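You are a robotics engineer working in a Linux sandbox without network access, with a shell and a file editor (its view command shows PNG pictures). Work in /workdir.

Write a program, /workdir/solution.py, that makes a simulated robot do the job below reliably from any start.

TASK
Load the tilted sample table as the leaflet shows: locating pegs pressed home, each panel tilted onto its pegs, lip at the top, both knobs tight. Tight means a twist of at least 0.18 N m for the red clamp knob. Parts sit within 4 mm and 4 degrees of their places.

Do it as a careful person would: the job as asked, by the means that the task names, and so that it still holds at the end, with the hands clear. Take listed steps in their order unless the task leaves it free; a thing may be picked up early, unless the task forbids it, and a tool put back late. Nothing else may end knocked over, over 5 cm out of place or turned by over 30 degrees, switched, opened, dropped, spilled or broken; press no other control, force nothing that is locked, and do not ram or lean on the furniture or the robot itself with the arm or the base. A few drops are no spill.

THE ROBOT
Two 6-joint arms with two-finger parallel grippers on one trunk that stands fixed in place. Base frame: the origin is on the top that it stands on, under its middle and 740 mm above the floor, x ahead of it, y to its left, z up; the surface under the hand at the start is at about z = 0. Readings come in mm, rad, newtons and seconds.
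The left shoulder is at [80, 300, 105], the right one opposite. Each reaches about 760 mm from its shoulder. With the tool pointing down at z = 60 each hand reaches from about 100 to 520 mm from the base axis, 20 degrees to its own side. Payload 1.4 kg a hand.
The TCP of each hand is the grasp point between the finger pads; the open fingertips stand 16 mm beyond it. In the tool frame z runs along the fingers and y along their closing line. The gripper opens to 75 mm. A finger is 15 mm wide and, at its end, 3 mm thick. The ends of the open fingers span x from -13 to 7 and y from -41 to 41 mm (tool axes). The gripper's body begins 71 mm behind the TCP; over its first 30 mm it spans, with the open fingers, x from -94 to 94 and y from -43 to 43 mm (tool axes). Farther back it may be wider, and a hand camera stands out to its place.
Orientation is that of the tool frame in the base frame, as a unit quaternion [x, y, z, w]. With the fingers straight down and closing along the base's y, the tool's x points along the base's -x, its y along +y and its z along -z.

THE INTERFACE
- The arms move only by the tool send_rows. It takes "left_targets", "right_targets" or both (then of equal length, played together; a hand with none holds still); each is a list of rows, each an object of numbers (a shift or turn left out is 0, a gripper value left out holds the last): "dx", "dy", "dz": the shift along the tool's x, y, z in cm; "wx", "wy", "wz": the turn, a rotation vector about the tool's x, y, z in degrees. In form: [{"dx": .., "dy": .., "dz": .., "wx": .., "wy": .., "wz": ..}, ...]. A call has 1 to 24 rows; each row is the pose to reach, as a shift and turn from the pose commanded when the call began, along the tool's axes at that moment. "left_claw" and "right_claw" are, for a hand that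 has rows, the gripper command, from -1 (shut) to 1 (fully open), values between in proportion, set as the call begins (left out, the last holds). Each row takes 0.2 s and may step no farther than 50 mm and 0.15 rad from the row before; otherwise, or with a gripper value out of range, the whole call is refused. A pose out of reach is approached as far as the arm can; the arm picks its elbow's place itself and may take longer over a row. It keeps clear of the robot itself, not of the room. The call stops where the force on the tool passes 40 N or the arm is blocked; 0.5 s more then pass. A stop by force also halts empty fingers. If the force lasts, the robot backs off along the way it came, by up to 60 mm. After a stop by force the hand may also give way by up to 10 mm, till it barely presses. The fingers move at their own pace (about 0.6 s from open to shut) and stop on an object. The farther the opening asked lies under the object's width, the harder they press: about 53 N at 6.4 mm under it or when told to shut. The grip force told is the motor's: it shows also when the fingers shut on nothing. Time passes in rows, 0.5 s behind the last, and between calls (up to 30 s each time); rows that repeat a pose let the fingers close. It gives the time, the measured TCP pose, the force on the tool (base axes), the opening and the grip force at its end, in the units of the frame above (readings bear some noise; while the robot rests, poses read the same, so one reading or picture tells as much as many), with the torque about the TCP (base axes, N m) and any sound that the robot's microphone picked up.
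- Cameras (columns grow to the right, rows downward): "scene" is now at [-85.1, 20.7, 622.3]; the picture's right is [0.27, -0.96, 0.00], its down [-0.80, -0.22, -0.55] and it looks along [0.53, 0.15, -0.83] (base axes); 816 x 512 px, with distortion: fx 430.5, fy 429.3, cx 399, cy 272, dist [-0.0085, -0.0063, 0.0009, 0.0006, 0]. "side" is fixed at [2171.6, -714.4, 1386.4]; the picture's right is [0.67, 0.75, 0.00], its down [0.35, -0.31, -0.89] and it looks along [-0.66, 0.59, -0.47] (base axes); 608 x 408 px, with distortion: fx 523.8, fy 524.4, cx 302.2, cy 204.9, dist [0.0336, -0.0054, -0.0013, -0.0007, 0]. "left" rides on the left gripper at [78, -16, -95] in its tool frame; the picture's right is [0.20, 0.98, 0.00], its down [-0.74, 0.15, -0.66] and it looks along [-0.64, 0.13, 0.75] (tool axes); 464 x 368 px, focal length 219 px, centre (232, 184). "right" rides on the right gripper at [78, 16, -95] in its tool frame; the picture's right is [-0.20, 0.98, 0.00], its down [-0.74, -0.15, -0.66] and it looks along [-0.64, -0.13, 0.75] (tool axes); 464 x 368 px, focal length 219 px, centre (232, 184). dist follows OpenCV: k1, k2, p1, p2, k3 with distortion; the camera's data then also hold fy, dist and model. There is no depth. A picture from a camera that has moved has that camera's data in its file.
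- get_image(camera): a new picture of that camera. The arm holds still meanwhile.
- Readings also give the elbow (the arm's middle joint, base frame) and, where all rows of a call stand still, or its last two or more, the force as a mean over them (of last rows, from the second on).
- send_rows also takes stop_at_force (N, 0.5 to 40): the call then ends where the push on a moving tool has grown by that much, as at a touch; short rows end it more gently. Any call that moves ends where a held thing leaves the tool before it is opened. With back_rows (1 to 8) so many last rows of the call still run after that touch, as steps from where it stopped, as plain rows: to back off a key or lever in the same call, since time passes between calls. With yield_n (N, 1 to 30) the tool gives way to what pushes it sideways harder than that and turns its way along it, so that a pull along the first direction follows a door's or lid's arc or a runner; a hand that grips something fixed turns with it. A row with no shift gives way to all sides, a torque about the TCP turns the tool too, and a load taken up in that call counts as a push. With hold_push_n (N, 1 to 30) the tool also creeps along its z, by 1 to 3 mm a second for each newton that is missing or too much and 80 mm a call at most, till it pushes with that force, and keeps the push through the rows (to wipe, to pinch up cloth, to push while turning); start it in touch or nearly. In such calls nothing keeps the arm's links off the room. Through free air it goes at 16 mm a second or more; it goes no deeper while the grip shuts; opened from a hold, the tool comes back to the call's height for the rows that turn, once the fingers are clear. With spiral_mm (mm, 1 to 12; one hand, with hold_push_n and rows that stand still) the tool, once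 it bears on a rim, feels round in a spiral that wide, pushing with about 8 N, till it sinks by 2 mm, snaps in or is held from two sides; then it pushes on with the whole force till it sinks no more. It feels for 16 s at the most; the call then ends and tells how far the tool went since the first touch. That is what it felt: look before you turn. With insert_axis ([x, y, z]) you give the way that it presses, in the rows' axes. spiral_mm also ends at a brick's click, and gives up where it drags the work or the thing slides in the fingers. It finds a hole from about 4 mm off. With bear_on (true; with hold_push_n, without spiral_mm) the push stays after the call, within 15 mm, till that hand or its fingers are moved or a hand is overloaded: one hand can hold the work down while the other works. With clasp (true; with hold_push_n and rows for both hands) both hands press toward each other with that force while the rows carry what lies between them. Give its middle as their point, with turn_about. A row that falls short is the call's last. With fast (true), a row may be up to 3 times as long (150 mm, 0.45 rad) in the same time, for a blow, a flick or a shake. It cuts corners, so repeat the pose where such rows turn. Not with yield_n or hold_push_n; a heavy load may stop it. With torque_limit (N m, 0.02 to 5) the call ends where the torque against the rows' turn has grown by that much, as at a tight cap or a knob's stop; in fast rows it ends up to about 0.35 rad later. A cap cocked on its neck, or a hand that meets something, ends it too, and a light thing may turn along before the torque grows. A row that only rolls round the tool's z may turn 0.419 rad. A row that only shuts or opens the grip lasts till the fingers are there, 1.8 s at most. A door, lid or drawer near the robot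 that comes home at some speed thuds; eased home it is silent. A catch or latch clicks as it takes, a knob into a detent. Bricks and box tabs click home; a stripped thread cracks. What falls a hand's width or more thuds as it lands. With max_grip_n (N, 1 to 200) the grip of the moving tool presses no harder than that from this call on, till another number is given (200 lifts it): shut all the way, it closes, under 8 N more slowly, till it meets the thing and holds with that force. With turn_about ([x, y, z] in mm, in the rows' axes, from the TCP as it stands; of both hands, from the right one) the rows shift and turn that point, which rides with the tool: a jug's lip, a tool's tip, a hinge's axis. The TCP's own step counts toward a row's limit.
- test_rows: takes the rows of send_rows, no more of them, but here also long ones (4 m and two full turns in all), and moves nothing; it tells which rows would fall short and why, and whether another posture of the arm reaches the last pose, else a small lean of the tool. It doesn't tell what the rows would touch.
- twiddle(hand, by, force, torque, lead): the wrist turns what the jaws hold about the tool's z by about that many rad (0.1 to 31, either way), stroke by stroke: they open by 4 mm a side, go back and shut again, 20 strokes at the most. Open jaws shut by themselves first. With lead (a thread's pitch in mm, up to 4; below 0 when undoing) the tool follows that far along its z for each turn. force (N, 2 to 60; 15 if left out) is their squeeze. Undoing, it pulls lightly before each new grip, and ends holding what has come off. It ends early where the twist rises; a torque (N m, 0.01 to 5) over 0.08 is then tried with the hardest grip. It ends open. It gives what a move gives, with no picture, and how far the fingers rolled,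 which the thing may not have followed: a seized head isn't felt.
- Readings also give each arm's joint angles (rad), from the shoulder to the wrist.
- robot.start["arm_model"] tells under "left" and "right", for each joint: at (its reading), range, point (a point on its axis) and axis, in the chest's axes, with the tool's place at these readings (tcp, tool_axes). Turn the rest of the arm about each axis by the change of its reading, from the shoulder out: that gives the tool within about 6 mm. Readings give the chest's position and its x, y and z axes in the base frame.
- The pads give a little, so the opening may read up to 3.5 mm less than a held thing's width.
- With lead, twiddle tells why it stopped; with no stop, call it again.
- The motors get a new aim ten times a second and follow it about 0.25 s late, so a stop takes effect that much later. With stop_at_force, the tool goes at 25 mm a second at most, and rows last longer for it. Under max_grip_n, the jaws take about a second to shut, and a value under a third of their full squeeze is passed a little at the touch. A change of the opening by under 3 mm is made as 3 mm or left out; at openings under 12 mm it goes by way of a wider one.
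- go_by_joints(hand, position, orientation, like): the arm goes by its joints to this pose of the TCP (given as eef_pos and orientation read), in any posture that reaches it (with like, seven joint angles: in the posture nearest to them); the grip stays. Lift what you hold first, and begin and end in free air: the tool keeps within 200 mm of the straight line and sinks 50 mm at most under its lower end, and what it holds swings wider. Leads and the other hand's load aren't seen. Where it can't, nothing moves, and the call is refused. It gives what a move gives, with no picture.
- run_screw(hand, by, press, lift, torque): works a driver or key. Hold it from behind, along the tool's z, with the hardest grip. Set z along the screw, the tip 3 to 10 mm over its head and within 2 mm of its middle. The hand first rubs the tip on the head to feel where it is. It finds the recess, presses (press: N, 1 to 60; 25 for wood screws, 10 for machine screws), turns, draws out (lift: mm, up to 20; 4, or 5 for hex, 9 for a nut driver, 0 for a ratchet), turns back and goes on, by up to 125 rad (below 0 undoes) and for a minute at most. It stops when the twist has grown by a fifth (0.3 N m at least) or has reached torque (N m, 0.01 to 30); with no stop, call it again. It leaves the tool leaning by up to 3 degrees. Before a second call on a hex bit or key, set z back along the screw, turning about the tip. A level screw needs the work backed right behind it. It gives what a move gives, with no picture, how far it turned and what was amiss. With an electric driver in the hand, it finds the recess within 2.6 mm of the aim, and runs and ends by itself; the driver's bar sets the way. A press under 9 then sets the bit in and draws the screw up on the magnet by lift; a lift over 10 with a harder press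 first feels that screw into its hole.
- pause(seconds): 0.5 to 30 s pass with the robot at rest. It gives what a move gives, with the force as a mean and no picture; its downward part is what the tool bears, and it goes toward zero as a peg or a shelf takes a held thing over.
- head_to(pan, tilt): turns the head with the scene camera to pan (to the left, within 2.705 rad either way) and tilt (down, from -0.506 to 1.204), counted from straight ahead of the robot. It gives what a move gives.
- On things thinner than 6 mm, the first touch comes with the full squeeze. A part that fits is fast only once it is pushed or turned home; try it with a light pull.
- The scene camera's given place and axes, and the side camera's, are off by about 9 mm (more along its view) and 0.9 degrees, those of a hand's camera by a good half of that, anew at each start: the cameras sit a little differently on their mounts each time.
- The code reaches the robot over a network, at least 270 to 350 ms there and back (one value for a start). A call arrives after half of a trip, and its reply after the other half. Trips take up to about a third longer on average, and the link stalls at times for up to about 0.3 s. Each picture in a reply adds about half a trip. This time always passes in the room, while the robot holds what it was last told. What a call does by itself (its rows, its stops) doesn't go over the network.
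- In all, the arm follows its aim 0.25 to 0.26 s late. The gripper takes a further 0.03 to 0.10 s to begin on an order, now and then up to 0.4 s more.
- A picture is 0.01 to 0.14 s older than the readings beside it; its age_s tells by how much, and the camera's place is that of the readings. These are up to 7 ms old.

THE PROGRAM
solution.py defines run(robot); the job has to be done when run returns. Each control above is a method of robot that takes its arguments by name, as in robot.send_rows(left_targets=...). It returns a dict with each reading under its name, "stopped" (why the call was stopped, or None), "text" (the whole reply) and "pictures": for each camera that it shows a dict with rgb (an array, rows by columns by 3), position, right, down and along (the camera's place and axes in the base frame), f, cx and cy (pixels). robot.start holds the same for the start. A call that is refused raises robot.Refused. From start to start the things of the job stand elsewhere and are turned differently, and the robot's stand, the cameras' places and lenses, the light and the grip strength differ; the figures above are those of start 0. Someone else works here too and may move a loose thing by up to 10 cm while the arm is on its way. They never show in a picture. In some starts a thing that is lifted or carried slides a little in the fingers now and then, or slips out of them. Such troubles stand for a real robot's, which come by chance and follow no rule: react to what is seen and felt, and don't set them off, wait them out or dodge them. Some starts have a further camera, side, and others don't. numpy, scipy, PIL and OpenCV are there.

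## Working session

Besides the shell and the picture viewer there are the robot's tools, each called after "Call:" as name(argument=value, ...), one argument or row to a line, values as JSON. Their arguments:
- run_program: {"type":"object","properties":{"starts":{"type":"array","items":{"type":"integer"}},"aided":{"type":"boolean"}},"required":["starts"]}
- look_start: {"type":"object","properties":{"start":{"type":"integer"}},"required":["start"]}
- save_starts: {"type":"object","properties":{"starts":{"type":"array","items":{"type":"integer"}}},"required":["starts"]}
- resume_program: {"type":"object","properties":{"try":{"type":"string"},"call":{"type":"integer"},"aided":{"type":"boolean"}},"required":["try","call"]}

Start 0 reads:
time: 0.0
left_eef_pos: [304.9, 296.3, 125.9]
left_orientation: [-0.002, 1.0, -0.003, -0.007]
left_ft_force: [-0.4, -0.3, -0.1]
left_moment: [-0.04, 0.04, 0.03]
left_gripper_width: 75.1
left_finger_force: 0.0
left_joint angles: [0.009, 0.077, 0.0, 1.745, 1.333, 1.566, 0.012]
left_elbow: [100.1, 299.9, 368.2]
right_eef_pos: [396.7, -295.2, 119.1]
right_orientation: [0.004, 1.0, 0.004, -0.017]
right_ft_force: [1.1, 0.0, -0.7]
right_moment: [0.02, 0.01, -0.03]
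right_gripper_width: 75.1
right_finger_force: 0.1
right_joint angles: [0.009, 0.459, 0.0, 1.288, 1.428, 1.564, 0.016]
right_elbow: [197.1, -299.0, 342.1]
chest position: [0.1, -0.1, 105.0]
chest axes: [[1.0, 0.0, 0.0], [0.0, 1.0, 0.0], [0.0, 0.0, 1.0]]
head pan, tilt: [0.269, 0.984]
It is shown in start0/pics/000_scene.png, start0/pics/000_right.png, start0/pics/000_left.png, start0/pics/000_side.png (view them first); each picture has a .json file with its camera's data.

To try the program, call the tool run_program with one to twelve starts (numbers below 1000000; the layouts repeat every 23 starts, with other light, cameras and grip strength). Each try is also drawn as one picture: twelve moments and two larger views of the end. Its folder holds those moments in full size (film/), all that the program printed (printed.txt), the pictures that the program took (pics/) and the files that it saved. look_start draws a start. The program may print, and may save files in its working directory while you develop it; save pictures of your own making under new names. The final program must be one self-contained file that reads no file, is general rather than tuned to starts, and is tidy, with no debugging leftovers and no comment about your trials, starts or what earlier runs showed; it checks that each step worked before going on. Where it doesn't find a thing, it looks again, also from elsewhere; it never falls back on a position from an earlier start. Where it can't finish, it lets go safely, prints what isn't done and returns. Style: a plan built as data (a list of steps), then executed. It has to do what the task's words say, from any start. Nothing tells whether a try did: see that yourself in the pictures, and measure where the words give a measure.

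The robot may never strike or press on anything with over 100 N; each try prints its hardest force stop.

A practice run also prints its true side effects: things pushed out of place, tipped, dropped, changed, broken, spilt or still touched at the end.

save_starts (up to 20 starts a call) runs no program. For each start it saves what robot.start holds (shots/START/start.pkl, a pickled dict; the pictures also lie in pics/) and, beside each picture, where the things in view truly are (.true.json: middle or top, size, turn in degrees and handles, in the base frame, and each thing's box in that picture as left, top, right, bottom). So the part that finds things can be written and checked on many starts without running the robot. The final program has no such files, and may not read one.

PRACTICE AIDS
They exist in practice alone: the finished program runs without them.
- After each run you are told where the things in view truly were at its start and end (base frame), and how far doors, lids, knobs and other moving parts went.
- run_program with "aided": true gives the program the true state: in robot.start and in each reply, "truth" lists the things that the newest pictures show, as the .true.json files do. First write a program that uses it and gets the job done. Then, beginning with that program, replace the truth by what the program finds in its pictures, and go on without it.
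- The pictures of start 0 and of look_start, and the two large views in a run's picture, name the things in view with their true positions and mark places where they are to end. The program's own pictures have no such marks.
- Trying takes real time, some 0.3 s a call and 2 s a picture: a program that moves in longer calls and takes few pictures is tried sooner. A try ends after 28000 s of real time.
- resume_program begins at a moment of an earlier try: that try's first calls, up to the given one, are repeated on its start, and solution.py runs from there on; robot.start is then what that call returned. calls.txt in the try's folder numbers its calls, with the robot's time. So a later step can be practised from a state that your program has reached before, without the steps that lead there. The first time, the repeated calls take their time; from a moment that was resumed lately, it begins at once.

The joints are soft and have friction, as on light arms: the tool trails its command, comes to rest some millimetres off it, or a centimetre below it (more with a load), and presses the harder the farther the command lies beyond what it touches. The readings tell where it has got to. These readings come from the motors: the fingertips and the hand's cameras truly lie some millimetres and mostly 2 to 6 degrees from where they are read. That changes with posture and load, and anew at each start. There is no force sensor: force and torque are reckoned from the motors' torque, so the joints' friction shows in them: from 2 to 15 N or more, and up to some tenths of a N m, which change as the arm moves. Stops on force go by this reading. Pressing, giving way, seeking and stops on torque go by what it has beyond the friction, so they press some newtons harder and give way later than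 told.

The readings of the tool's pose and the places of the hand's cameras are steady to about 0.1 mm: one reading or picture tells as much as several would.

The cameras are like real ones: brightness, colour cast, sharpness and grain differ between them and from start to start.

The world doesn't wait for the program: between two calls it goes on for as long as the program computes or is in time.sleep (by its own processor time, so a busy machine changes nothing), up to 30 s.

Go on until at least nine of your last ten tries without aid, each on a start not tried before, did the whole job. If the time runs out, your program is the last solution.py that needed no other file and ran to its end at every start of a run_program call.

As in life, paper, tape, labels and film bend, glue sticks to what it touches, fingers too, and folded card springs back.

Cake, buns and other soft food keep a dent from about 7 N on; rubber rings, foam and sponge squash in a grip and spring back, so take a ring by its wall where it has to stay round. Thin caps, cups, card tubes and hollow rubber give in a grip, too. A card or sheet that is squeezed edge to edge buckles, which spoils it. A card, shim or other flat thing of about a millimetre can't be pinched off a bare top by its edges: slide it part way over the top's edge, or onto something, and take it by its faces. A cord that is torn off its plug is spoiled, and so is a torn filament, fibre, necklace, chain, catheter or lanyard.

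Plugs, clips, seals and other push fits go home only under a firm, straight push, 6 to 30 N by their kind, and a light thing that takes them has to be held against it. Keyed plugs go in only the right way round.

```bash
cd /workdir; ls -laR . | head -50; cat start0/pics/*.json; nproc; free -g; python3 -c "import cv2, scipy, numpy; print(cv2.__version__, scipy.__version__, numpy.__version__)"; pip list 2>/dev/null
```

```text
.:
total 16
drwxr-xr-x  4 agent agent 4096 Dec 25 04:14 .
drwxr-xr-x 22 root  root  4096 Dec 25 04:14 ..
drwxr-xr-x  2 agent agent 4096 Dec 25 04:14 pics
drwxr-xr-x  3 agent agent 4096 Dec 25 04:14 start0

./pics:
total 8
drwxr-xr-x 2 agent agent 4096 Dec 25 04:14 .
drwxr-xr-x 4 agent agent 4096 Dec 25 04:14 ..

./start0:
total 12
drwxr-xr-x 3 agent agent 4096 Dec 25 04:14 .
drwxr-xr-x 4 agent agent 4096 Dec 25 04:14 ..
drwxr-xr-x 2 agent agent 4096 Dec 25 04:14 pics

./start0/pics:
total 1504
drwxr-xr-x 2 agent agent   4096 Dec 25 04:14 .
drwxr-xr-x 3 agent agent   4096 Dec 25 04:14 ..
-rw-r--r-- 1 agent agent    195 Jan  1  1970 000_left.json
-rw-r--r-- 1 agent agent 216283 Jan  1  1970 000_left.png
-rw-r--r-- 1 agent agent    198 Jan  1  1970 000_right.json
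-rw-r--r-- 1 agent agent 252670 Jan  1  1970 000_right.png
-rw-r--r-- 1 agent agent    272 Jan  1  1970 000_scene.json
-rw-r--r-- 1 agent agent 635306 Jan  1  1970 000_scene.png
-rw-r--r-- 1 agent agent    275 Jan  1  1970 000_side.json
-rw-r--r-- 1 agent agent 404733 Jan  1  1970 000_side.png
{"position": [229.5, 280.3, 221.9], "right": [-0.2056, 0.9786, -0.0026], "down": [0.7466, 0.1586, 0.6461], "along": [0.6327, 0.1309, -0.7632], "f": 219.1, "cx": 232.0, "cy": 184.0, "age_s": 0.02}{"position": [322.2, -278.3, 217.0], "right": [0.2098, 0.9777, -0.0003], "down": [0.7583, -0.1626, 0.6313], "along": [0.6172, -0.1327, -0.7755], "f": 219.1, "cx": 232.0, "cy": 184.0, "age_s": 0.043}{"position": [-85.1, 20.7, 622.3], "right": [0.2658, -0.964, 0.0], "down": [-0.8029, -0.2214, -0.5535], "along": [0.5336, 0.1471, -0.8328], "f": 430.5, "cx": 399.0, "cy": 272.0, "fy": 429.3, "dist": [-0.0085, -0.0063, 0.0009, 0.0006, 0], "model": "radial", "age_s": 0.022}{"position": [2171.6, -714.4, 1386.4], "right": [0.6659, 0.746, 0.0], "down": [0.3474, -0.3101, -0.885], "along": [-0.6602, 0.5893, -0.4657], "f": 523.8, "cx": 302.2, "cy": 204.9, "fy": 524.4, "dist": [0.0336, -0.0054, -0.0013, -0.0007, 0], "model": "radial", "age_s": 0.033}2
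               total        used        free      shared  buff/cache   available
Mem:               3           0           3           0           0           3
Swap:              0           0           0
4.12.0 1.16.1 2.3.5
```

View /workdir/start0/pics/000_scene.png

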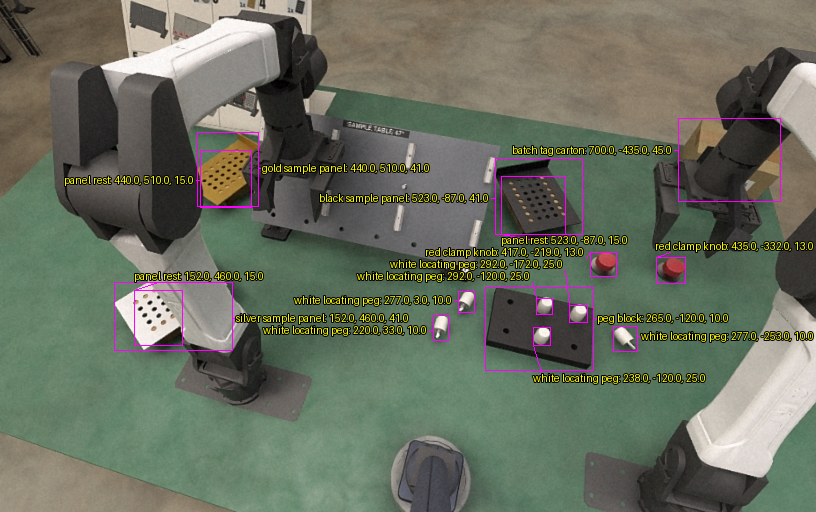

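View /workdir/start0/pics/000_right.png

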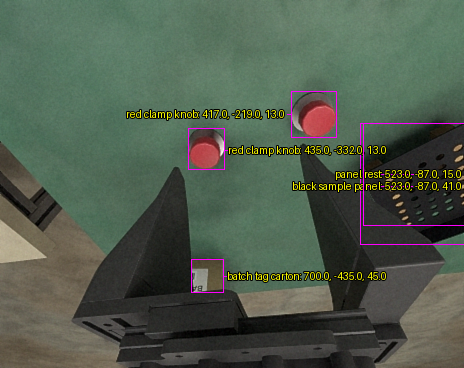

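View /workdir/start0/pics/000_left.png

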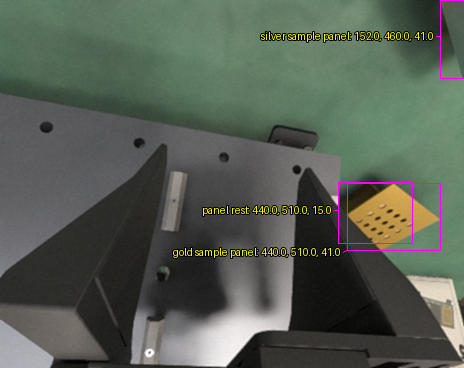

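View /workdir/start0/pics/000_side.png

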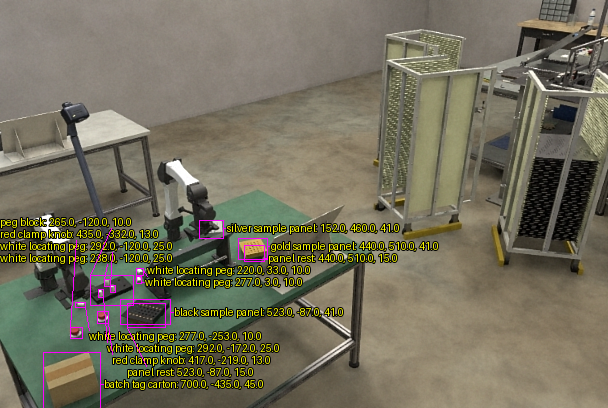

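Call:
save_starts(
  starts=[0,1,2,3,4,5,6,7,8,9,10,11],
)

```text
shots/0: start.pkl, pics/000_scene.true.json, pics/000_right.true.json, pics/000_left.true.json, pics/000_side.true.json
shots/1: start.pkl, pics/000_scene.true.json, pics/000_right.true.json, pics/000_left.true.json, pics/000_side.true.json
shots/2: start.pkl, pics/000_scene.true.json, pics/000_right.true.json, pics/000_left.true.json, pics/000_side.true.json
shots/3: start.pkl, pics/000_scene.true.json, pics/000_right.true.json, pics/000_left.true.json, pics/000_side.true.json
shots/4: start.pkl, pics/000_scene.true.json, pics/000_right.true.json, pics/000_left.true.json, pics/000_side.true.json
shots/5: start.pkl, pics/000_scene.true.json, pics/000_right.true.json, pics/000_left.true.json, pics/000_side.true.json
shots/6: start.pkl, pics/000_scene.true.json, pics/000_right.true.json, pics/000_left.true.json, pics/000_side.true.json
shots/7: start.pkl, pics/000_scene.true.json, pics/000_right.true.json, pics/000_left.true.json, pics/000_side.true.json
shots/8: start.pkl, pics/000_scene.true.json, pics/000_right.true.json, pics/000_left.true.json, pics/000_side.true.json
shots/9: start.pkl, pics/000_scene.true.json, pics/000_right.true.json, pics/000_left.true.json, pics/000_side.true.json
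shots/10: start.pkl, pics/000_scene.true.json, pics/000_right.true.json, pics/000_left.true.json, pics/000_side.true.json
shots/11: start.pkl, pics/000_scene.true.json, pics/000_right.true.json, pics/000_left.true.json, pics/000_side.true.json
```

Call:
look_start(
  start=1,
)

```text
time: 0.0
left_eef_pos: [387.4, 221.0, 124.4]
left_orientation: [0.001, 1.0, -0.002, -0.008]
left_ft_force: [0.7, 0.8, -0.2]
left_moment: [0.02, -0.04, 0.02]
left_gripper_width: 75.1
left_finger_force: 0.0
left_joint angles: [0.208, 0.438, 0.0, 1.293, 1.424, 1.564, 0.204]
left_elbow: [188.9, 273.1, 344.0]
right_eef_pos: [395.6, -295.1, 120.5]
right_orientation: [0.0, 1.0, 0.003, -0.018]
right_ft_force: [0.1, 0.4, -0.2]
right_moment: [0.01, 0.02, 0.04]
right_gripper_width: 75.1
right_finger_force: 0.0
right_joint angles: [0.009, 0.457, 0.0, 1.286, 1.435, 1.564, 0.009]
right_elbow: [196.1, -298.9, 342.3]
chest position: [0.0, 0.0, 105.0]
chest axes: [[1.0, 0.0, 0.0], [0.0, 1.0, 0.0], [0.0, 0.0, 1.0]]
pictures: runs/002_start1/pics/000_scene.png, runs/002_start1/pics/000_right.png, runs/002_start1/pics/000_left.png, runs/002_start1/pics/000_side.png
```

```bash
cd /workdir; ls -R shots/0 runs; cat shots/0/pics/000_scene.true.json; python3 -c "
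import pickle
s=pickle.load(open('shots/0/start.pkl','rb'))
for k,v in s.items():
    if k=='pictures':
        for c,p in v.items(): print(c,{a:(b if a!='rgb' else b.shape) for a,b in p.items()})
    else: print(k,v)
"
```

```text
runs:
002_start1

runs/002_start1:
pics

runs/002_start1/pics:
000_left.json
000_left.png
000_right.json
000_right.png
000_scene.json
000_scene.png
000_side.json
000_side.png

shots/0:
pics
start.pkl

shots/0/pics:
000_left.json
000_left.png
000_left.true.json
000_right.json
000_right.png
000_right.true.json
000_scene.json
000_scene.png
000_scene.true.json
000_side.json
000_side.png
000_side.true.json
{"time_s": 0.0, "things": [{"name": "silver sample panel", "centre": [152.0, 460.0, 41.0], "size": [110.0, 150.0, 22.0], "yaw": -122.0, "tilt": 0, "foot_top_z": [30.0, 52.0], "box": [114, 282, 232, 350]}, {"name": "gold sample panel", "centre": [440.0, 510.0, 41.0], "size": [110.0, 150.0, 22.0], "yaw": -112.0, "tilt": 0, "foot_top_z": [30.0, 52.0], "box": [197, 132, 258, 206]}, {"name": "black sample panel", "centre": [523.0, -87.0, 41.0], "size": [110.0, 150.0, 22.0], "yaw": -61.0, "tilt": 0, "foot_top_z": [30.0, 52.0], "box": [495, 158, 582, 234]}, {"name": "white locating peg", "centre": [220.0, 33.0, 10.0], "size": [20.0, 20.0, 38.0], "yaw": -3.0, "tilt": 90, "foot_top_z": [0.0, 20.0], "box": [433, 315, 448, 340]}, {"name": "white locating peg", "centre": [277.0, 3.0, 10.0], "size": [20.0, 20.0, 38.0], "yaw": -16.0, "tilt": 90, "foot_top_z": [0.0, 20.0], "box": [458, 291, 474, 312]}, {"name": "white locating peg", "centre": [238.0, -120.0, 25.0], "size": [20.0, 20.0, 38.0], "yaw": -90.0, "tilt": 0, "foot_top_z": [6.0, 44.0], "box": [533, 327, 550, 345]}, {"name": "white locating peg", "centre": [292.0, -120.0, 25.0], "size": [20.0, 20.0, 38.0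], "yaw": -90.0, "tilt": 0, "foot_top_z": [6.0, 44.0], "box": [536, 298, 552, 314]}, {"name": "white locating peg", "centre": [277.0, -253.0, 10.0], "size": [20.0, 20.0, 38.0], "yaw": 42.0, "tilt": 90, "foot_top_z": [0.0, 20.0], "box": [613, 326, 637, 351]}, {"name": "white locating peg", "centre": [292.0, -172.0, 25.0], "size": [20.0, 20.0, 38.0], "yaw": -90.0, "tilt": 0, "foot_top_z": [6.0, 44.0], "box": [569, 305, 587, 322]}, {"name": "red clamp knob", "centre": [417.0, -219.0, 13.0], "size": [40.0, 40.0, 26.0], "yaw": -47.0, "tilt": 0, "foot_top_z": [0.0, 26.0], "box": [590, 252, 616, 276]}, {"name": "red clamp knob", "centre": [435.0, -332.0, 13.0], "size": [40.0, 40.0, 26.0], "yaw": -76.0, "tilt": 0, "foot_top_z": [0.0, 26.0], "box": [656, 257, 685, 283]}, {"name": "peg block", "centre": [265.0, -120.0, 10.0], "size": [156.0, 100.0, 20.0], "yaw": -90.0, "tilt": 0, "foot_top_z": [0.0, 20.0], "box": [485, 287, 593, 370]}, {"name": "panel rest", "centre": [152.0, 460.0, 15.0], "size": [90.0, 110.0, 30.0], "yaw": -122.0, "tilt": 0, "foot_top_z": [0.0, 30.0], "box": [134, 290, 182, 345]}, {"name": "panel rest", "centre": [523.0, -87.0, 15.0], "size": [90.0, 110.0, 30.0], "yaw": -61.0, "tilt": 0, "foot_top_z": [0.0, 30.0], "box": [501, 176, 565, 234]}, {"name": "panel rest", "centre": [440.0, 510.0, 15.0], "size": [90.0, 110.0, 30.0], "yaw": -112.0, "tilt": 0, "foot_top_z": [0.0, 30.0], "box": [200, 150, 251, 207]}, {"name": "batch tag carton", "centre": [700.0, -435.0, 45.0], "size": [140.0, 110.0, 90.0], "yaw": -101.0, "tilt": 0, "foot_top_z": [0.0, 90.0], "box": [678, 118, 780, 201]}]}stopped None
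text time: 0.0
left_eef_pos: [304.9, 296.3, 125.9]
left_orientation: [-0.002, 1.0, -0.003, -0.007]
left_ft_force: [-0.4, -0.3, -0.1]
left_moment: [-0.04, 0.04, 0.03]
left_gripper_width: 75.1
left_finger_force: 0.0
left_joint angles: [0.009, 0.077, 0.0, 1.745, 1.333, 1.566, 0.012]
left_elbow: [100.1, 299.9, 368.2]
right_eef_pos: [396.7, -295.2, 119.1]
right_orientation: [0.004, 1.0, 0.004, -0.017]
right_ft_force: [1.1, 0.0, -0.7]
right_moment: [0.02, 0.01, -0.03]
right_gripper_width: 75.1
right_finger_force: 0.1
right_joint angles: [0.009, 0.459, 0.0, 1.288, 1.428, 1.564, 0.016]
right_elbow: [197.1, -299.0, 342.1]
chest position: [0.1, -0.1, 105.0]
chest axes: [[1.0, 0.0, 0.0], [0.0, 1.0, 0.0], [0.0, 0.0, 1.0]]
head pan, tilt: [0.269, 0.984]
time 0.0
left_eef_pos [304.9, 296.3, 125.9]
left_orientation [-0.002, 1.0, -0.003, -0.007]
left_ft_force [-0.4, -0.3, -0.1]
left_moment [-0.04, 0.04, 0.03]
left_gripper_width 75.1
left_finger_force 0.0
left_joint angles [0.009, 0.077, 0.0, 1.745, 1.333, 1.566, 0.012]
left_elbow [100.1, 299.9, 368.2]
right_eef_pos [396.7, -295.2, 119.1]
right_orientation [0.004, 1.0, 0.004, -0.017]
right_ft_force [1.1, 0.0, -0.7]
right_moment [0.02, 0.01, -0.03]
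right_gripper_width 75.1
right_finger_force 0.1
right_joint angles [0.009, 0.459, 0.0, 1.288, 1.428, 1.564, 0.016]
right_elbow [197.1, -299.0, 342.1]
chest position [0.1, -0.1, 105.0]
chest axes [[1.0, 0.0, 0.0], [0.0, 1.0, 0.0], [0.0, 0.0, 1.0]]
head pan, tilt [0.269, 0.984]
scene {'position': array([-85.1,  20.7, 622.3]), 'right': array([ 0.2658, -0.964 ,  0.    ]), 'down': array([-0.8029, -0.2214, -0.5535]), 'along': array([ 0.5336,  0.1471, -0.8328]), 'f': 430.5, 'cx': 399.0, 'cy': 272.0, 'fy': 429.3, 'dist': array([-0.0085, -0.0063,  0.0009,  0.0006,  0.    ]), 'model': 'radial', 'age_s': 0.022, 'rgb': (512, 816, 3)}
right {'position': array([ 322.2, -278.3,  217. ]), 'right': array([ 2.098e-01,  9.777e-01, -3.000e-04]), 'down': array([ 0.7583, -0.1626,  0.6313]), 'along': array([ 0.6172, -0.1327, -0.7755]), 'f': 219.1, 'cx': 232.0, 'cy': 184.0, 'age_s': 0.043, 'rgb': (368, 464, 3)}
left {'position': array([229.5, 280.3, 221.9]), 'right': array([-0.2056,  0.9786, -0.0026]), 'down': array([0.7466, 0.1586, 0.6461]), 'along': array([ 0.6327,  0.1309, -0.7632]), 'f': 219.1, 'cx': 232.0, 'cy': 184.0, 'age_s': 0.02, 'rgb': (368, 464, 3)}
side {'position': array([2171.6, -714.4, 1386.4]), 'right': array([0.6659, 0.746 , 0.    ]), 'down': array([ 0.3474, -0.3101, -0.885 ]), 'along': array([-0.6602,  0.5893, -0.4657]), 'f': 523.8, 'cx': 302.2, 'cy': 204.9, 'fy': 524.4, 'dist': array([ 0.0336, -0.0054, -0.0013, -0.0007,  0.    ]), 'model': 'radial', 'age_s': 0.033, 'rgb': (408, 608, 3)}
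arm_model {'left': {'at': [0.0089, 0.07679, 0.0, 1.74498, 1.3343, 1.56539, 0.01257], 'range': [[-2.58309, 3.01942], [-1.53589, 2.05949], [0.0, 0.0], [0.03491, 3.05433], [-1.53589, 1.53589], [0.03491, 3.10669], [-2.05949, 2.05949]], 'point': [[60.0, 300.0, -40.9], [80.0, 299.8, 0.0], [80.0, 299.8, 0.0], [100.3, 299.6, 263.3], [352.5, 297.3, 260.5], [390.9, 297.0, 186.0], [350.9, 297.2, 151.2]], 'axis': [[0.0, 0.0, -1.0], [0.009, 1.0, 0.0], [0.0, 0.0, 0.0], [0.009, 1.0, 0.0], [0.009, 1.0, 0.0], [0.9999, -0.009, -0.0144], [0.0145, 0.0053, 0.9999]], 'slides': [False, False, False, False, False, False, False], 'tcp': [305.0, 296.3, 20.9], 'tool_axes': [[-0.9999, -0.0036, 0.0145], [-0.0037, 1.0, -0.0053], [-0.0145, -0.0053, -0.9999]]}, 'right': {'at': [0.00855, 0.45955, 0.0, 1.28788, 1.42785, 1.56347, 0.01501], 'range': [[-2.58309, 3.01942], [-1.53589, 2.05949], [0.0, 0.0], [0.03491, 3.05433], [-1.53589, 1.53589], [0.03491, 3.10669], [-2.05949, 2.05949]], 'point': [[60.0, -300.0, -40.9], [80.0, -299.8, 0.0], [80.0, -299.8, 0.0], [197.1, -298.8, 236.6], [448.8, -296.7, 252.7], [485.8, -296.4, 177.4], [445.1, -296.5, 143.4]], 'axis': [[0.0, 0.0, 1.0], [-0.0085, 1.0, 0.0], [0.0, 0.0, 0.0], [-0.0085, 1.0, 0.0], [-0.0085, 1.0, 0.0], [-0.9994, -0.0085, 0.0337], [-0.0338, 0.007, -0.9994]], 'slides': [False, False, False, False, False, False, False], 'tcp': [396.7, -295.3, 14.0], 'tool_axes': [[-0.9994, 0.0065, 0.0338], [0.0068, 1.0, 0.0067], [-0.0338, 0.007, -0.9994]]}}
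```

View /workdir/runs/002_start1/pics/000_scene.png

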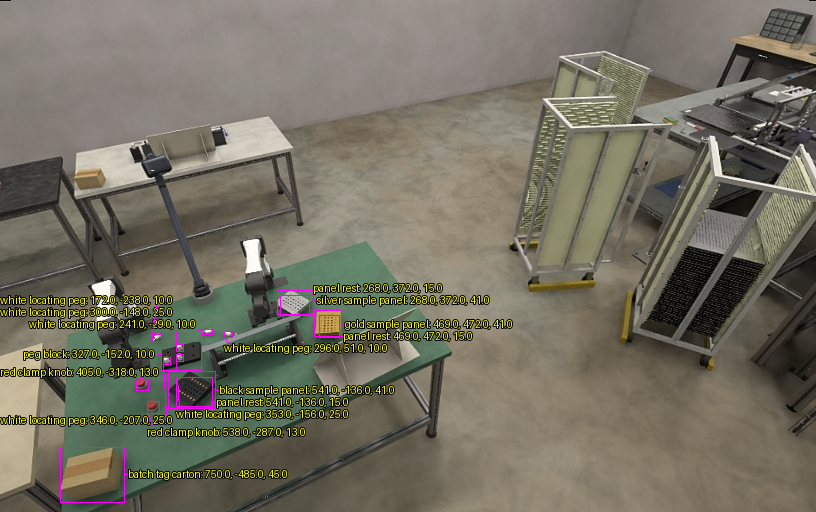

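Call:
save_starts(
  starts=[12,13,14,15,16,17,18,19,20,21,22,23,24,25],
)

```text
shots/12: start.pkl, pics/000_scene.true.json, pics/000_right.true.json, pics/000_left.true.json, pics/000_side.true.json
shots/13: start.pkl, pics/000_scene.true.json, pics/000_right.true.json, pics/000_left.true.json, pics/000_side.true.json
shots/14: start.pkl, pics/000_scene.true.json, pics/000_right.true.json, pics/000_left.true.json, pics/000_side.true.json
shots/15: start.pkl, pics/000_scene.true.json, pics/000_right.true.json, pics/000_left.true.json, pics/000_side.true.json
shots/16: start.pkl, pics/000_scene.true.json, pics/000_right.true.json, pics/000_left.true.json, pics/000_side.true.json
shots/17: start.pkl, pics/000_scene.true.json, pics/000_right.true.json, pics/000_left.true.json, pics/000_side.true.json
shots/18: start.pkl, pics/000_scene.true.json, pics/000_right.true.json, pics/000_left.true.json, pics/000_side.true.json
shots/19: start.pkl, pics/000_scene.true.json, pics/000_right.true.json, pics/000_left.true.json, pics/000_side.true.json
shots/20: start.pkl, pics/000_scene.true.json, pics/000_right.true.json, pics/000_left.true.json, pics/000_side.true.json
shots/21: start.pkl, pics/000_scene.true.json, pics/000_right.true.json, pics/000_left.true.json, pics/000_side.true.json
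shots/22: start.pkl, pics/000_scene.true.json, pics/000_right.true.json, pics/000_left.true.json, pics/000_side.true.json
shots/23: start.pkl, pics/000_scene.true.json, pics/000_right.true.json, pics/000_left.true.json, pics/000_side.true.json
shots/24: start.pkl, pics/000_scene.true.json, pics/000_right.true.json, pics/000_left.true.json, pics/000_side.true.json
shots/25: start.pkl, pics/000_scene.true.json, pics/000_right.true.json, pics/000_left.true.json, pics/000_side.true.json
```

```bash
cd /workdir; python3 -c "
import pickle,numpy as np
np.set_printoptions(suppress=True,precision=3,linewidth=200)
for i in range(26):
    s=pickle.load(open(f'shots/{i}/start.pkl','rb'))
    print(i,s['left_eef_pos'],s['right_eef_pos'],s.get('head pan, tilt'), s['chest position'], list(s['pictures']))
    for c in ('scene','side'):
        if c in s['pictures']:
            p=s['pictures'][c]
            print('    ',c,p['position'],p['along'],p['f'],p['rgb'].shape,p.get('dist'))
    p=s['pictures']['left'];print('     left',p['f'],p['rgb'].shape,p.get('dist'))
"
```

```text
0 [304.9, 296.3, 125.9] [396.7, -295.2, 119.1] [0.269, 0.984] [0.1, -0.1, 105.0] ['scene', 'right', 'left', 'side']
     scene [-85.1  20.7 622.3] [ 0.534  0.147 -0.833] 430.5 (512, 816, 3) [-0.009 -0.006  0.001  0.001  0.   ]
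     side [2171.6 -714.4 1386.4] [-0.66   0.589 -0.466] 523.8 (408, 608, 3) [ 0.034 -0.005 -0.001 -0.001  0.   ]
     left 219.1 (368, 464, 3) None
1 [387.4, 221.0, 124.4] [395.6, -295.1, 120.5] None [0.0, 0.0, 105.0] ['scene', 'right', 'left', 'side']
     scene [1801.1  124.3 1533.6] [-0.657  0.346 -0.669] 442.3 (512, 816, 3) [-0.009 -0.006  0.001  0.001  0.   ]
     side [-852.3 -266.3 1533.1] [ 0.499  0.51  -0.701] 306.0 (408, 608, 3) [ 0.034 -0.005 -0.001 -0.001  0.   ]
     left 219.1 (368, 464, 3) None
2 [306.7, 295.7, 114.7] [396.9, -295.6, 119.8] None [-0.0, 0.1, 105.0] ['scene', 'right', 'left', 'side']
     scene [-1910.6    -5.3  1323.8] [ 0.785  0.412 -0.462] 534.0 (512, 816, 3) [-0.009 -0.006  0.001  0.001  0.   ]
     side [2404.1 -452.4 1465.3] [-0.715  0.512 -0.476] 472.3 (408, 608, 3) [ 0.034 -0.005 -0.001 -0.001  0.   ]
     left 219.1 (368, 464, 3) None
3 [304.6, 295.9, 134.3] [396.7, -295.8, 126.2] [0.106, 0.974] [-0.0, -0.2, 105.1] ['scene', 'right', 'left', 'side']
     scene [-81.9   8.3 623.1] [ 0.559  0.059 -0.827] 448.3 (512, 816, 3) [-0.009 -0.006  0.001  0.001  0.   ]
     side [  865.7 -1451.6  1148.4] [-0.316  0.832 -0.456] 511.7 (408, 608, 3) [ 0.034 -0.005 -0.001 -0.001  0.   ]
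     left 219.1 (368, 464, 3) None
4 [397.9, 295.4, 151.3] [397.0, -295.3, 118.9] None [-0.1, -0.2, 104.9] ['scene', 'right', 'left', 'side']
     scene [-1363.     50.9  1527.6] [ 0.662  0.405 -0.631] 432.6 (512, 816, 3) [-0.009 -0.006  0.001  0.001  0.   ]
     side [2042.8  371.9 1527.6] [-0.726  0.278 -0.629] 285.6 (408, 608, 3) [ 0.034 -0.005 -0.001 -0.001  0.   ]
     left 219.1 (368, 464, 3) None
5 [305.8, 295.9, 113.9] [396.8, -295.3, 119.0] [0.195, 1.005] [0.1, 0.1, 104.9] ['scene', 'right', 'left', 'side']
     scene [-85.4  14.8 620.6] [ 0.525  0.104 -0.845] 452.1 (512, 816, 3) [-0.009 -0.006  0.001  0.001  0.   ]
     side [-1218.5 -1809.2   963.2] [ 0.477  0.83  -0.29 ] 541.9 (408, 608, 3) [ 0.034 -0.005 -0.001 -0.001  0.   ]
     left 219.1 (368, 464, 3) None
6 [304.2, 295.5, 137.1] [395.0, -295.7, 124.7] None [0.0, 0.1, 105.1] ['scene', 'right', 'left', 'side']
     scene [ -952.4 -1391.7  1043.1] [ 0.467  0.798 -0.381] 723.6 (512, 816, 3) [-0.009 -0.006  0.001  0.001  0.   ]
     side [-1852.5  -433.7   951.6] [ 0.793  0.508 -0.336] 379.8 (408, 608, 3) [ 0.034 -0.005 -0.001 -0.001  0.   ]
     left 219.1 (368, 464, 3) None
7 [305.3, 295.7, 126.3] [397.0, -296.3, 121.5] None [-0.0, 0.2, 105.0] ['scene', 'right', 'left', 'side']
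     scene [-1691.2   -38.7   851.2] [ 0.834  0.436 -0.338] 462.5 (512, 816, 3) [-0.009 -0.006  0.001  0.001  0.   ]
     side [  235.6 -1123.5   927.5] [ 0.074  0.873 -0.483] 427.2 (408, 608, 3) [ 0.034 -0.005 -0.001 -0.001  0.   ]
     left 219.1 (368, 464, 3) None
8 [393.9, 295.1, 144.1] [397.3, -295.6, 118.9] None [-0.0, 0.1, 105.0] ['scene', 'right', 'left', 'side']
     scene [1442.6 -569.8  723.9] [-0.65   0.616 -0.445] 594.9 (512, 816, 3) [-0.009 -0.006  0.001  0.001  0.   ]
     side [-1771.3  -474.7   839.6] [ 0.798  0.521 -0.304] 377.0 (408, 608, 3) [ 0.034 -0.005 -0.001 -0.001  0.   ]
     left 219.1 (368, 464, 3) None
9 [306.4, 295.8, 115.1] [396.8, -295.6, 119.7] [-0.126, 0.976] [-0.0, 0.1, 104.9] ['scene', 'right', 'left', 'side']
     scene [-82.2  -9.8 623. ] [ 0.557 -0.07  -0.828] 365.8 (512, 816, 3) [-0.009 -0.006  0.001  0.001  0.   ]
     side [ -679.4 -1011.4  1220.2] [ 0.456  0.731 -0.508] 448.4 (408, 608, 3) [ 0.034 -0.005 -0.001 -0.001  0.   ]
     left 219.1 (368, 464, 3) None
10 [388.0, 220.3, 125.4] [394.1, -295.5, 124.6] None [0.1, 0.1, 105.0] ['scene', 'right', 'left', 'side']
     scene [-1852.9  -142.6  1253.3] [ 0.771  0.453 -0.447] 554.2 (512, 816, 3) [-0.009 -0.006  0.001  0.001  0.   ]
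     side [2271.  -133.9 1252.9] [-0.759  0.44  -0.48 ] 376.4 (408, 608, 3) [ 0.034 -0.005 -0.001 -0.001  0.   ]
     left 219.1 (368, 464, 3) None
11 [304.1, 296.3, 130.7] [396.5, -295.7, 120.3] None [0.1, 0.0, 104.9] ['scene', 'right', 'left', 'side']
     scene [  18.5 4762.2 1342.1] [-0.065 -0.805 -0.59 ] 450.8 (512, 816, 3) [-0.009 -0.006  0.001  0.001  0.   ]
     side [-1751.5  3597.3  1218.6] [ 0.811 -0.307 -0.498] 262.6 (408, 608, 3) [ 0.034 -0.005 -0.001 -0.001  0.   ]
     left 219.1 (368, 464, 3) None
12 [396.7, 296.1, 134.7] [397.0, -295.9, 119.1] [0.19, 0.977] [0.0, -0.1, 104.9] ['scene', 'right', 'left', 'side']
     scene [-83.1  14.8 622.8] [ 0.549  0.106 -0.829] 457.2 (512, 816, 3) [-0.009 -0.006  0.001  0.001  0.   ]
     side [  411.  -1479.1  1376.2] [-0.027  0.843 -0.537] 439.6 (408, 608, 3) [ 0.034 -0.005 -0.001 -0.001  0.   ]
     left 219.1 (368, 464, 3) None
13 [397.6, 295.7, 134.8] [398.2, -295.2, 123.3] None [-0.1, 0.0, 105.3] ['scene', 'right', 'left', 'side']
     scene [-1825.7  -265.8  1151.7] [ 0.77   0.495 -0.402] 578.9 (512, 816, 3) [-0.009 -0.006  0.001  0.001  0.   ]
     side [  336.  -1899.7  1417.6] [-0.005  0.893 -0.451] 541.9 (408, 608, 3) [ 0.034 -0.005 -0.001 -0.001  0.   ]
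     left 219.1 (368, 464, 3) None
14 [306.6, 296.1, 115.4] [397.0, -296.0, 119.6] [0.15, 0.984] [-0.0, 0.1, 105.2] ['scene', 'right', 'left', 'side']
     scene [-83.2  11.7 622.2] [ 0.547  0.083 -0.833] 410.2 (512, 816, 3) [-0.009 -0.006  0.001  0.001  0.   ]
     side [  676.2 -1008.1  1068.1] [-0.301  0.776 -0.554] 357.0 (408, 608, 3) [ 0.034 -0.005 -0.001 -0.001  0.   ]
     left 219.1 (368, 464, 3) None
15 [305.5, 296.2, 120.9] [397.4, -295.0, 119.1] None [-0.2, -0.1, 105.0] ['scene', 'right', 'left', 'side']
     scene [-1837.2  -348.1  1048.3] [ 0.792  0.488 -0.367] 545.9 (512, 816, 3) [-0.009 -0.006  0.001  0.001  0.   ]
     side [ -984.8 -1390.5   801.2] [ 0.499  0.817 -0.289] 525.0 (408, 608, 3) [ 0.034 -0.005 -0.001 -0.001  0.   ]
     left 219.1 (368, 464, 3) None
16 [393.2, 295.4, 140.3] [396.4, -294.7, 119.3] [-0.03, 0.911] [0.1, -0.2, 105.0] ['scene', 'right', 'left', 'side']
     scene [-77.3  -2.5 628. ] [ 0.612 -0.018 -0.79 ] 391.3 (512, 816, 3) [-0.009 -0.006  0.001  0.001  0.   ]
     side [1789.2 -566.8 1399.5] [-0.619  0.554 -0.557] 460.0 (408, 608, 3) [ 0.034 -0.005 -0.001 -0.001  0.   ]
     left 219.1 (368, 464, 3) None
17 [304.9, 295.2, 122.3] [396.7, -295.8, 119.3] None [0.1, 0.0, 105.1] ['scene', 'right', 'left', 'side']
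     scene [2139.3 -349.2 1213.2] [-0.721  0.493 -0.486] 574.2 (512, 816, 3) [-0.009 -0.006  0.001  0.001  0.   ]
     side [-1579.5  3891.8  1049.4] [ 0.793 -0.403 -0.457] 266.7 (408, 608, 3) [ 0.034 -0.005 -0.001 -0.001  0.   ]
     left 219.1 (368, 464, 3) None
18 [304.8, 295.4, 126.5] [396.7, -295.5, 118.9] None [0.0, -0.0, 105.0] ['scene', 'right', 'left', 'side']
     scene [1625.2 -241.7 1360.6] [-0.632  0.423 -0.649] 480.4 (512, 816, 3) [-0.009 -0.006  0.001  0.001  0.   ]
     side [-1456.4  4192.1  1503.5] [ 0.591 -0.552 -0.589] 387.2 (408, 608, 3) [ 0.034 -0.005 -0.001 -0.001  0.   ]
     left 219.1 (368, 464, 3) None
19 [305.4, 295.7, 118.5] [398.5, -295.1, 120.2] [0.08, 0.876] [0.1, 0.1, 105.1] ['scene', 'right', 'left', 'side']
     scene [-75.3   6.9 631. ] [ 0.637  0.052 -0.769] 412.5 (512, 816, 3) [-0.009 -0.006  0.001  0.001  0.   ]
     side [  175.4 -1493.3  1201.2] [ 0.119  0.869 -0.48 ] 494.1 (408, 608, 3) [ 0.034 -0.005 -0.001 -0.001  0.   ]
     left 219.1 (368, 464, 3) None
20 [305.3, 296.4, 121.5] [398.5, -295.3, 119.0] None [-0.0, 0.0, 105.0] ['scene', 'right', 'left', 'side']
     scene [1493.6 -390.1 1230.6] [-0.6    0.525 -0.604] 497.9 (512, 816, 3) [-0.009 -0.006  0.001  0.001  0.   ]
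     side [-1709.5  5203.5  1338.5] [ 0.518 -0.77  -0.373] 541.9 (408, 608, 3) [ 0.034 -0.005 -0.001 -0.001  0.   ]
     left 219.1 (368, 464, 3) None
21 [397.0, 295.3, 136.4] [396.3, -295.3, 119.7] None [-0.1, -0.1, 105.0] ['scene', 'right', 'left', 'side']
     scene [-1818.6  -764.9  1109.5] [ 0.7    0.618 -0.358] 645.4 (512, 816, 3) [-0.009 -0.006  0.001  0.001  0.   ]
     side [  662.1 -1323.4  1351.3] [-0.218  0.82  -0.53 ] 436.7 (408, 608, 3) [ 0.034 -0.005 -0.001 -0.001  0.   ]
     left 219.1 (368, 464, 3) None
22 [397.3, 295.0, 112.8] [188.5, -629.2, 117.2] None [-0.2, 0.1, 105.0] ['scene', 'right', 'left', 'side']
     scene [1450.1 -662.5  967.8] [-0.685  0.538 -0.491] 507.9 (512, 816, 3) [-0.009 -0.006  0.001  0.001  0.   ]
     side [-1544.1  -420.3   969. ] [ 0.788  0.469 -0.399] 275.6 (408, 608, 3) [ 0.034 -0.005 -0.001 -0.001  0.   ]
     left 219.1 (368, 464, 3) None
23 [304.8, 296.8, 126.1] [396.8, -295.2, 119.0] None [0.2, -0.1, 105.0] ['scene', 'right', 'left', 'side']
     scene [1483.5 -405.2  907.9] [-0.667  0.556 -0.496] 543.5 (512, 816, 3) [-0.009 -0.006  0.001  0.001  0.   ]
     side [-1977.4  -809.6   839.7] [ 0.758  0.601 -0.254] 462.7 (408, 608, 3) [ 0.034 -0.005 -0.001 -0.001  0.   ]
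     left 219.1 (368, 464, 3) None
24 [387.5, 221.0, 124.4] [395.4, -295.2, 120.4] [0.248, 1.07] [-0.1, -0.0, 105.1] ['scene', 'right', 'left', 'side']
     scene [-90.9  17.5 615.8] [ 0.465  0.117 -0.877] 359.6 (512, 816, 3) [-0.009 -0.006  0.001  0.001  0.   ]
     side [ -885.2 -1310.6  1030.7] [ 0.453  0.806 -0.38 ] 541.9 (408, 608, 3) [ 0.034 -0.005 -0.001 -0.001  0.   ]
     left 219.1 (368, 464, 3) None
25 [306.9, 295.6, 114.9] [396.8, -295.7, 119.7] None [0.0, 0.1, 105.0] ['scene', 'right', 'left', 'side']
     scene [-2220.3  -177.4  1538. ] [ 0.77   0.438 -0.464] 636.2 (512, 816, 3) [-0.009 -0.006  0.001  0.001  0.   ]
     side [2079.8 -207.7 1387.2] [-0.705  0.47  -0.531] 392.0 (408, 608, 3) [ 0.034 -0.005 -0.001 -0.001  0.   ]
     left 219.1 (368, 464, 3) None
```

```bash
cd /workdir; mkdir -p v; cat > tools.py <<'E'
import pickle,numpy as np,cv2,json
np.set_printoptions(suppress=True,precision=3,linewidth=200)
def S(i): return pickle.load(open(f'/workdir/shots/{i}/start.pkl','rb'))
def save(name,rgb): cv2.imwrite(f'/workdir/v/{name}.png',rgb[...,::-1])
def montage(ims,cols,labels=None):
    h=max(i.shape[0] for i in ims);w=max(i.shape[1] for i in ims)
    rows=(len(ims)+cols-1)//cols
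    M=np.zeros((rows*h,cols*w,3),np.uint8)
    for k,im in enumerate(ims):
        im=np.ascontiguousarray(im).copy()
        if im.ndim==2: im=np.dstack([im]*3)
        if labels is not None: cv2.putText(im,str(labels[k]),(4,16),0,0.5,(255,255,0),1)
        M[k//cols*h:k//cols*h+im.shape[0],k%cols*w:k%cols*w+im.shape[1]]=im
    return M
def up(im,s): return cv2.resize(im,None,fx=s,fy=s,interpolation=cv2.INTER_CUBIC)
E
python3 -c "
from tools import *
ids=[3,5,9,12,14,16]
save('m',montage([S(i)['pictures']['scene']['rgb'] for i in ids],2,ids))
for i in range(23):
    T={}
    for c in ('scene','side','left','right'):
        for t in json.load(open(f'shots/{i}/pics/000_{c}.true.json'))['things']:
            T[(t['name'],tuple(t['centre']))]=t
    print(i)
    for k in sorted(T):
        t=T[k]
        if 'rest' in t['name']: continue
        print('    ',t['name'],t['centre'],t['size'],t['yaw'],t['tilt'])
" > truth_all.txt; head -80 truth_all.txt
```

```text
0
     batch tag carton [700.0, -435.0, 45.0] [140.0, 110.0, 90.0] -101.0 0
     black sample panel [523.0, -87.0, 41.0] [110.0, 150.0, 22.0] -61.0 0
     gold sample panel [440.0, 510.0, 41.0] [110.0, 150.0, 22.0] -112.0 0
     peg block [265.0, -120.0, 10.0] [156.0, 100.0, 20.0] -90.0 0
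     red clamp knob [417.0, -219.0, 13.0] [40.0, 40.0, 26.0] -47.0 0
     red clamp knob [435.0, -332.0, 13.0] [40.0, 40.0, 26.0] -76.0 0
     silver sample panel [152.0, 460.0, 41.0] [110.0, 150.0, 22.0] -122.0 0
     white locating peg [220.0, 33.0, 10.0] [20.0, 20.0, 38.0] -3.0 90
     white locating peg [238.0, -120.0, 25.0] [20.0, 20.0, 38.0] -90.0 0
     white locating peg [277.0, -253.0, 10.0] [20.0, 20.0, 38.0] 42.0 90
     white locating peg [277.0, 3.0, 10.0] [20.0, 20.0, 38.0] -16.0 90
     white locating peg [292.0, -172.0, 25.0] [20.0, 20.0, 38.0] -90.0 0
     white locating peg [292.0, -120.0, 25.0] [20.0, 20.0, 38.0] -90.0 0
1
     batch tag carton [750.0, -485.0, 45.0] [140.0, 110.0, 90.0] -101.0 0
     black sample panel [541.0, -136.0, 41.0] [110.0, 150.0, 22.0] -57.0 0
     gold sample panel [469.0, 472.0, 41.0] [110.0, 150.0, 22.0] -113.0 0
     peg block [327.0, -152.0, 10.0] [156.0, 100.0, 20.0] -98.0 0
     red clamp knob [405.0, -318.0, 13.0] [40.0, 40.0, 26.0] -68.0 0
     red clamp knob [538.0, -287.0, 13.0] [40.0, 40.0, 26.0] 30.0 0
     silver sample panel [268.0, 372.0, 41.0] [110.0, 150.0, 22.0] -64.0 0
     white locating peg [172.0, -238.0, 10.0] [20.0, 20.0, 38.0] 126.0 90
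     white locating peg [241.0, -29.0, 10.0] [20.0, 20.0, 38.0] 76.0 90
     white locating peg [296.0, 51.0, 10.0] [20.0, 20.0, 38.0] 31.0 90
     white locating peg [300.0, -148.0, 25.0] [20.0, 20.0, 38.0] -98.0 0
     white locating peg [346.0, -207.0, 25.0] [20.0, 20.0, 38.0] -98.0 0
     white locating peg [353.0, -156.0, 25.0] [20.0, 20.0, 38.0] -98.0 0
2
     batch tag carton [750.0, -485.0, 45.0] [140.0, 110.0, 90.0] -101.0 0
     black sample panel [609.0, -66.0, 41.0] [110.0, 150.0, 22.0] -91.0 0
     gold sample panel [486.0, 462.0, 41.0] [110.0, 150.0, 22.0] -99.0 0
     peg block [315.0, -170.0, 10.0] [156.0, 100.0, 20.0] -90.0 0
     red clamp knob [425.0, -274.0, 13.0] [40.0, 40.0, 26.0] 169.0 0
     red clamp knob [428.0, -207.0, 13.0] [40.0, 40.0, 26.0] 49.0 0
     silver sample panel [270.0, 357.0, 41.0] [110.0, 150.0, 22.0] -85.0 0
     white locating peg [114.0, -56.0, 10.0] [20.0, 20.0, 38.0] 158.0 90
     white locating peg [209.0, -175.0, 10.0] [20.0, 20.0, 38.0] 91.0 90
     white locating peg [294.0, 48.0, 10.0] [20.0, 20.0, 38.0] -20.0 90
     white locating peg [312.0, -46.0, 10.0] [20.0, 20.0, 38.0] -161.0 90
     white locating peg [342.0, -222.0, 25.0] [20.0, 20.0, 38.0] -90.0 0
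     white locating peg [439.0, -116.0, 10.0] [20.0, 20.0, 38.0] 97.0 90
3
     batch tag carton [700.0, -535.0, 45.0] [140.0, 110.0, 90.0] -101.0 0
     black sample panel [527.0, -164.0, 41.0] [110.0, 150.0, 22.0] -90.0 0
     gold sample panel [388.0, 459.0, 41.0] [110.0, 150.0, 22.0] -76.0 0
     peg block [265.0, -220.0, 10.0] [156.0, 100.0, 20.0] -90.0 0
     red clamp knob [413.0, -219.0, 13.0] [40.0, 40.0, 26.0] -103.0 0
     red clamp knob [457.0, -348.0, 13.0] [40.0, 40.0, 26.0] -97.0 0
     silver sample panel [194.0, 399.0, 41.0] [110.0, 150.0, 22.0] -81.0 0
     white locating peg [138.0, -186.0, 10.0] [20.0, 20.0, 38.0] 138.0 90
     white locating peg [163.0, -80.0, 10.0] [20.0, 20.0, 38.0] 14.0 90
     white locating peg [217.0, -26.0, 10.0] [20.0, 20.0, 38.0] 98.0 90
     white locating peg [292.0, -272.0, 25.0] [20.0, 20.0, 38.0] -90.0 0
     white locating peg [292.0, -220.0, 25.0] [20.0, 20.0, 38.0] -90.0 0
     white locating peg [314.0, -396.0, 10.0] [20.0, 20.0, 38.0] -49.0 90
4
     batch tag carton [750.0, -485.0, 45.0] [140.0, 110.0, 90.0] -101.0 0
     black sample panel [549.0, -188.0, 41.0] [110.0, 150.0, 22.0] -80.0 0
     gold sample panel [490.0, 429.0, 41.0] [110.0, 150.0, 22.0] -79.0 0
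     peg block [299.0, -161.0, 10.0] [156.0, 100.0, 20.0] -90.0 0
     red clamp knob [341.0, -320.0, 13.0] [40.0, 40.0, 26.0] 24.0 0
     red clamp knob [524.0, -305.0, 13.0] [40.0, 40.0, 26.0] -75.0 0
     silver sample panel [245.0, 388.0, 41.0] [110.0, 150.0, 22.0] -82.0 0
     white locating peg [171.0, -227.0, 10.0] [20.0, 20.0, 38.0] -54.0 90
     white locating peg [199.0, 18.0, 10.0] [20.0, 20.0, 38.0] -46.0 90
     white locating peg [203.0, -142.0, 10.0] [20.0, 20.0, 38.0] 56.0 90
     white locating peg [305.0, 50.0, 10.0] [20.0, 20.0, 38.0] -32.0 90
     white locating peg [326.0, -161.0, 25.0] [20.0, 20.0, 38.0] -90.0 0
     white locating peg [405.0, -174.0, 10.0] [20.0, 20.0, 38.0] -93.0 90
5
     batch tag carton [750.0, -485.0, 45.0] [140.0, 110.0, 90.0] -101.0 0
     black sample panel [492.0, -116.0, 41.0] [110.0, 150.0, 22.0] -97.0 0
     gold sample panel [407.0, 415.0, 41.0] [110.0, 150.0, 22.0] -81.0 0
     peg block [315.0, -170.0, 10.0] [156.0, 100.0, 20.0] -90.0 0
     red clamp knob [275.0, -368.0, 13.0] [40.0, 40.0, 26.0] -121.0 0
     red clamp knob [423.0, -381.0, 13.0] [40.0, 40.0, 26.0] 177.0 0
     silver sample panel [206.0, 397.0, 41.0] [110.0, 150.0, 22.0] -68.0 0
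     white locating peg [78.0, -69.0, 10.0] [20.0, 20.0, 38.0] -8.0 90
     white locating peg [258.0, 64.0, 10.0] [20.0, 20.0, 38.0] -144.0 90
```

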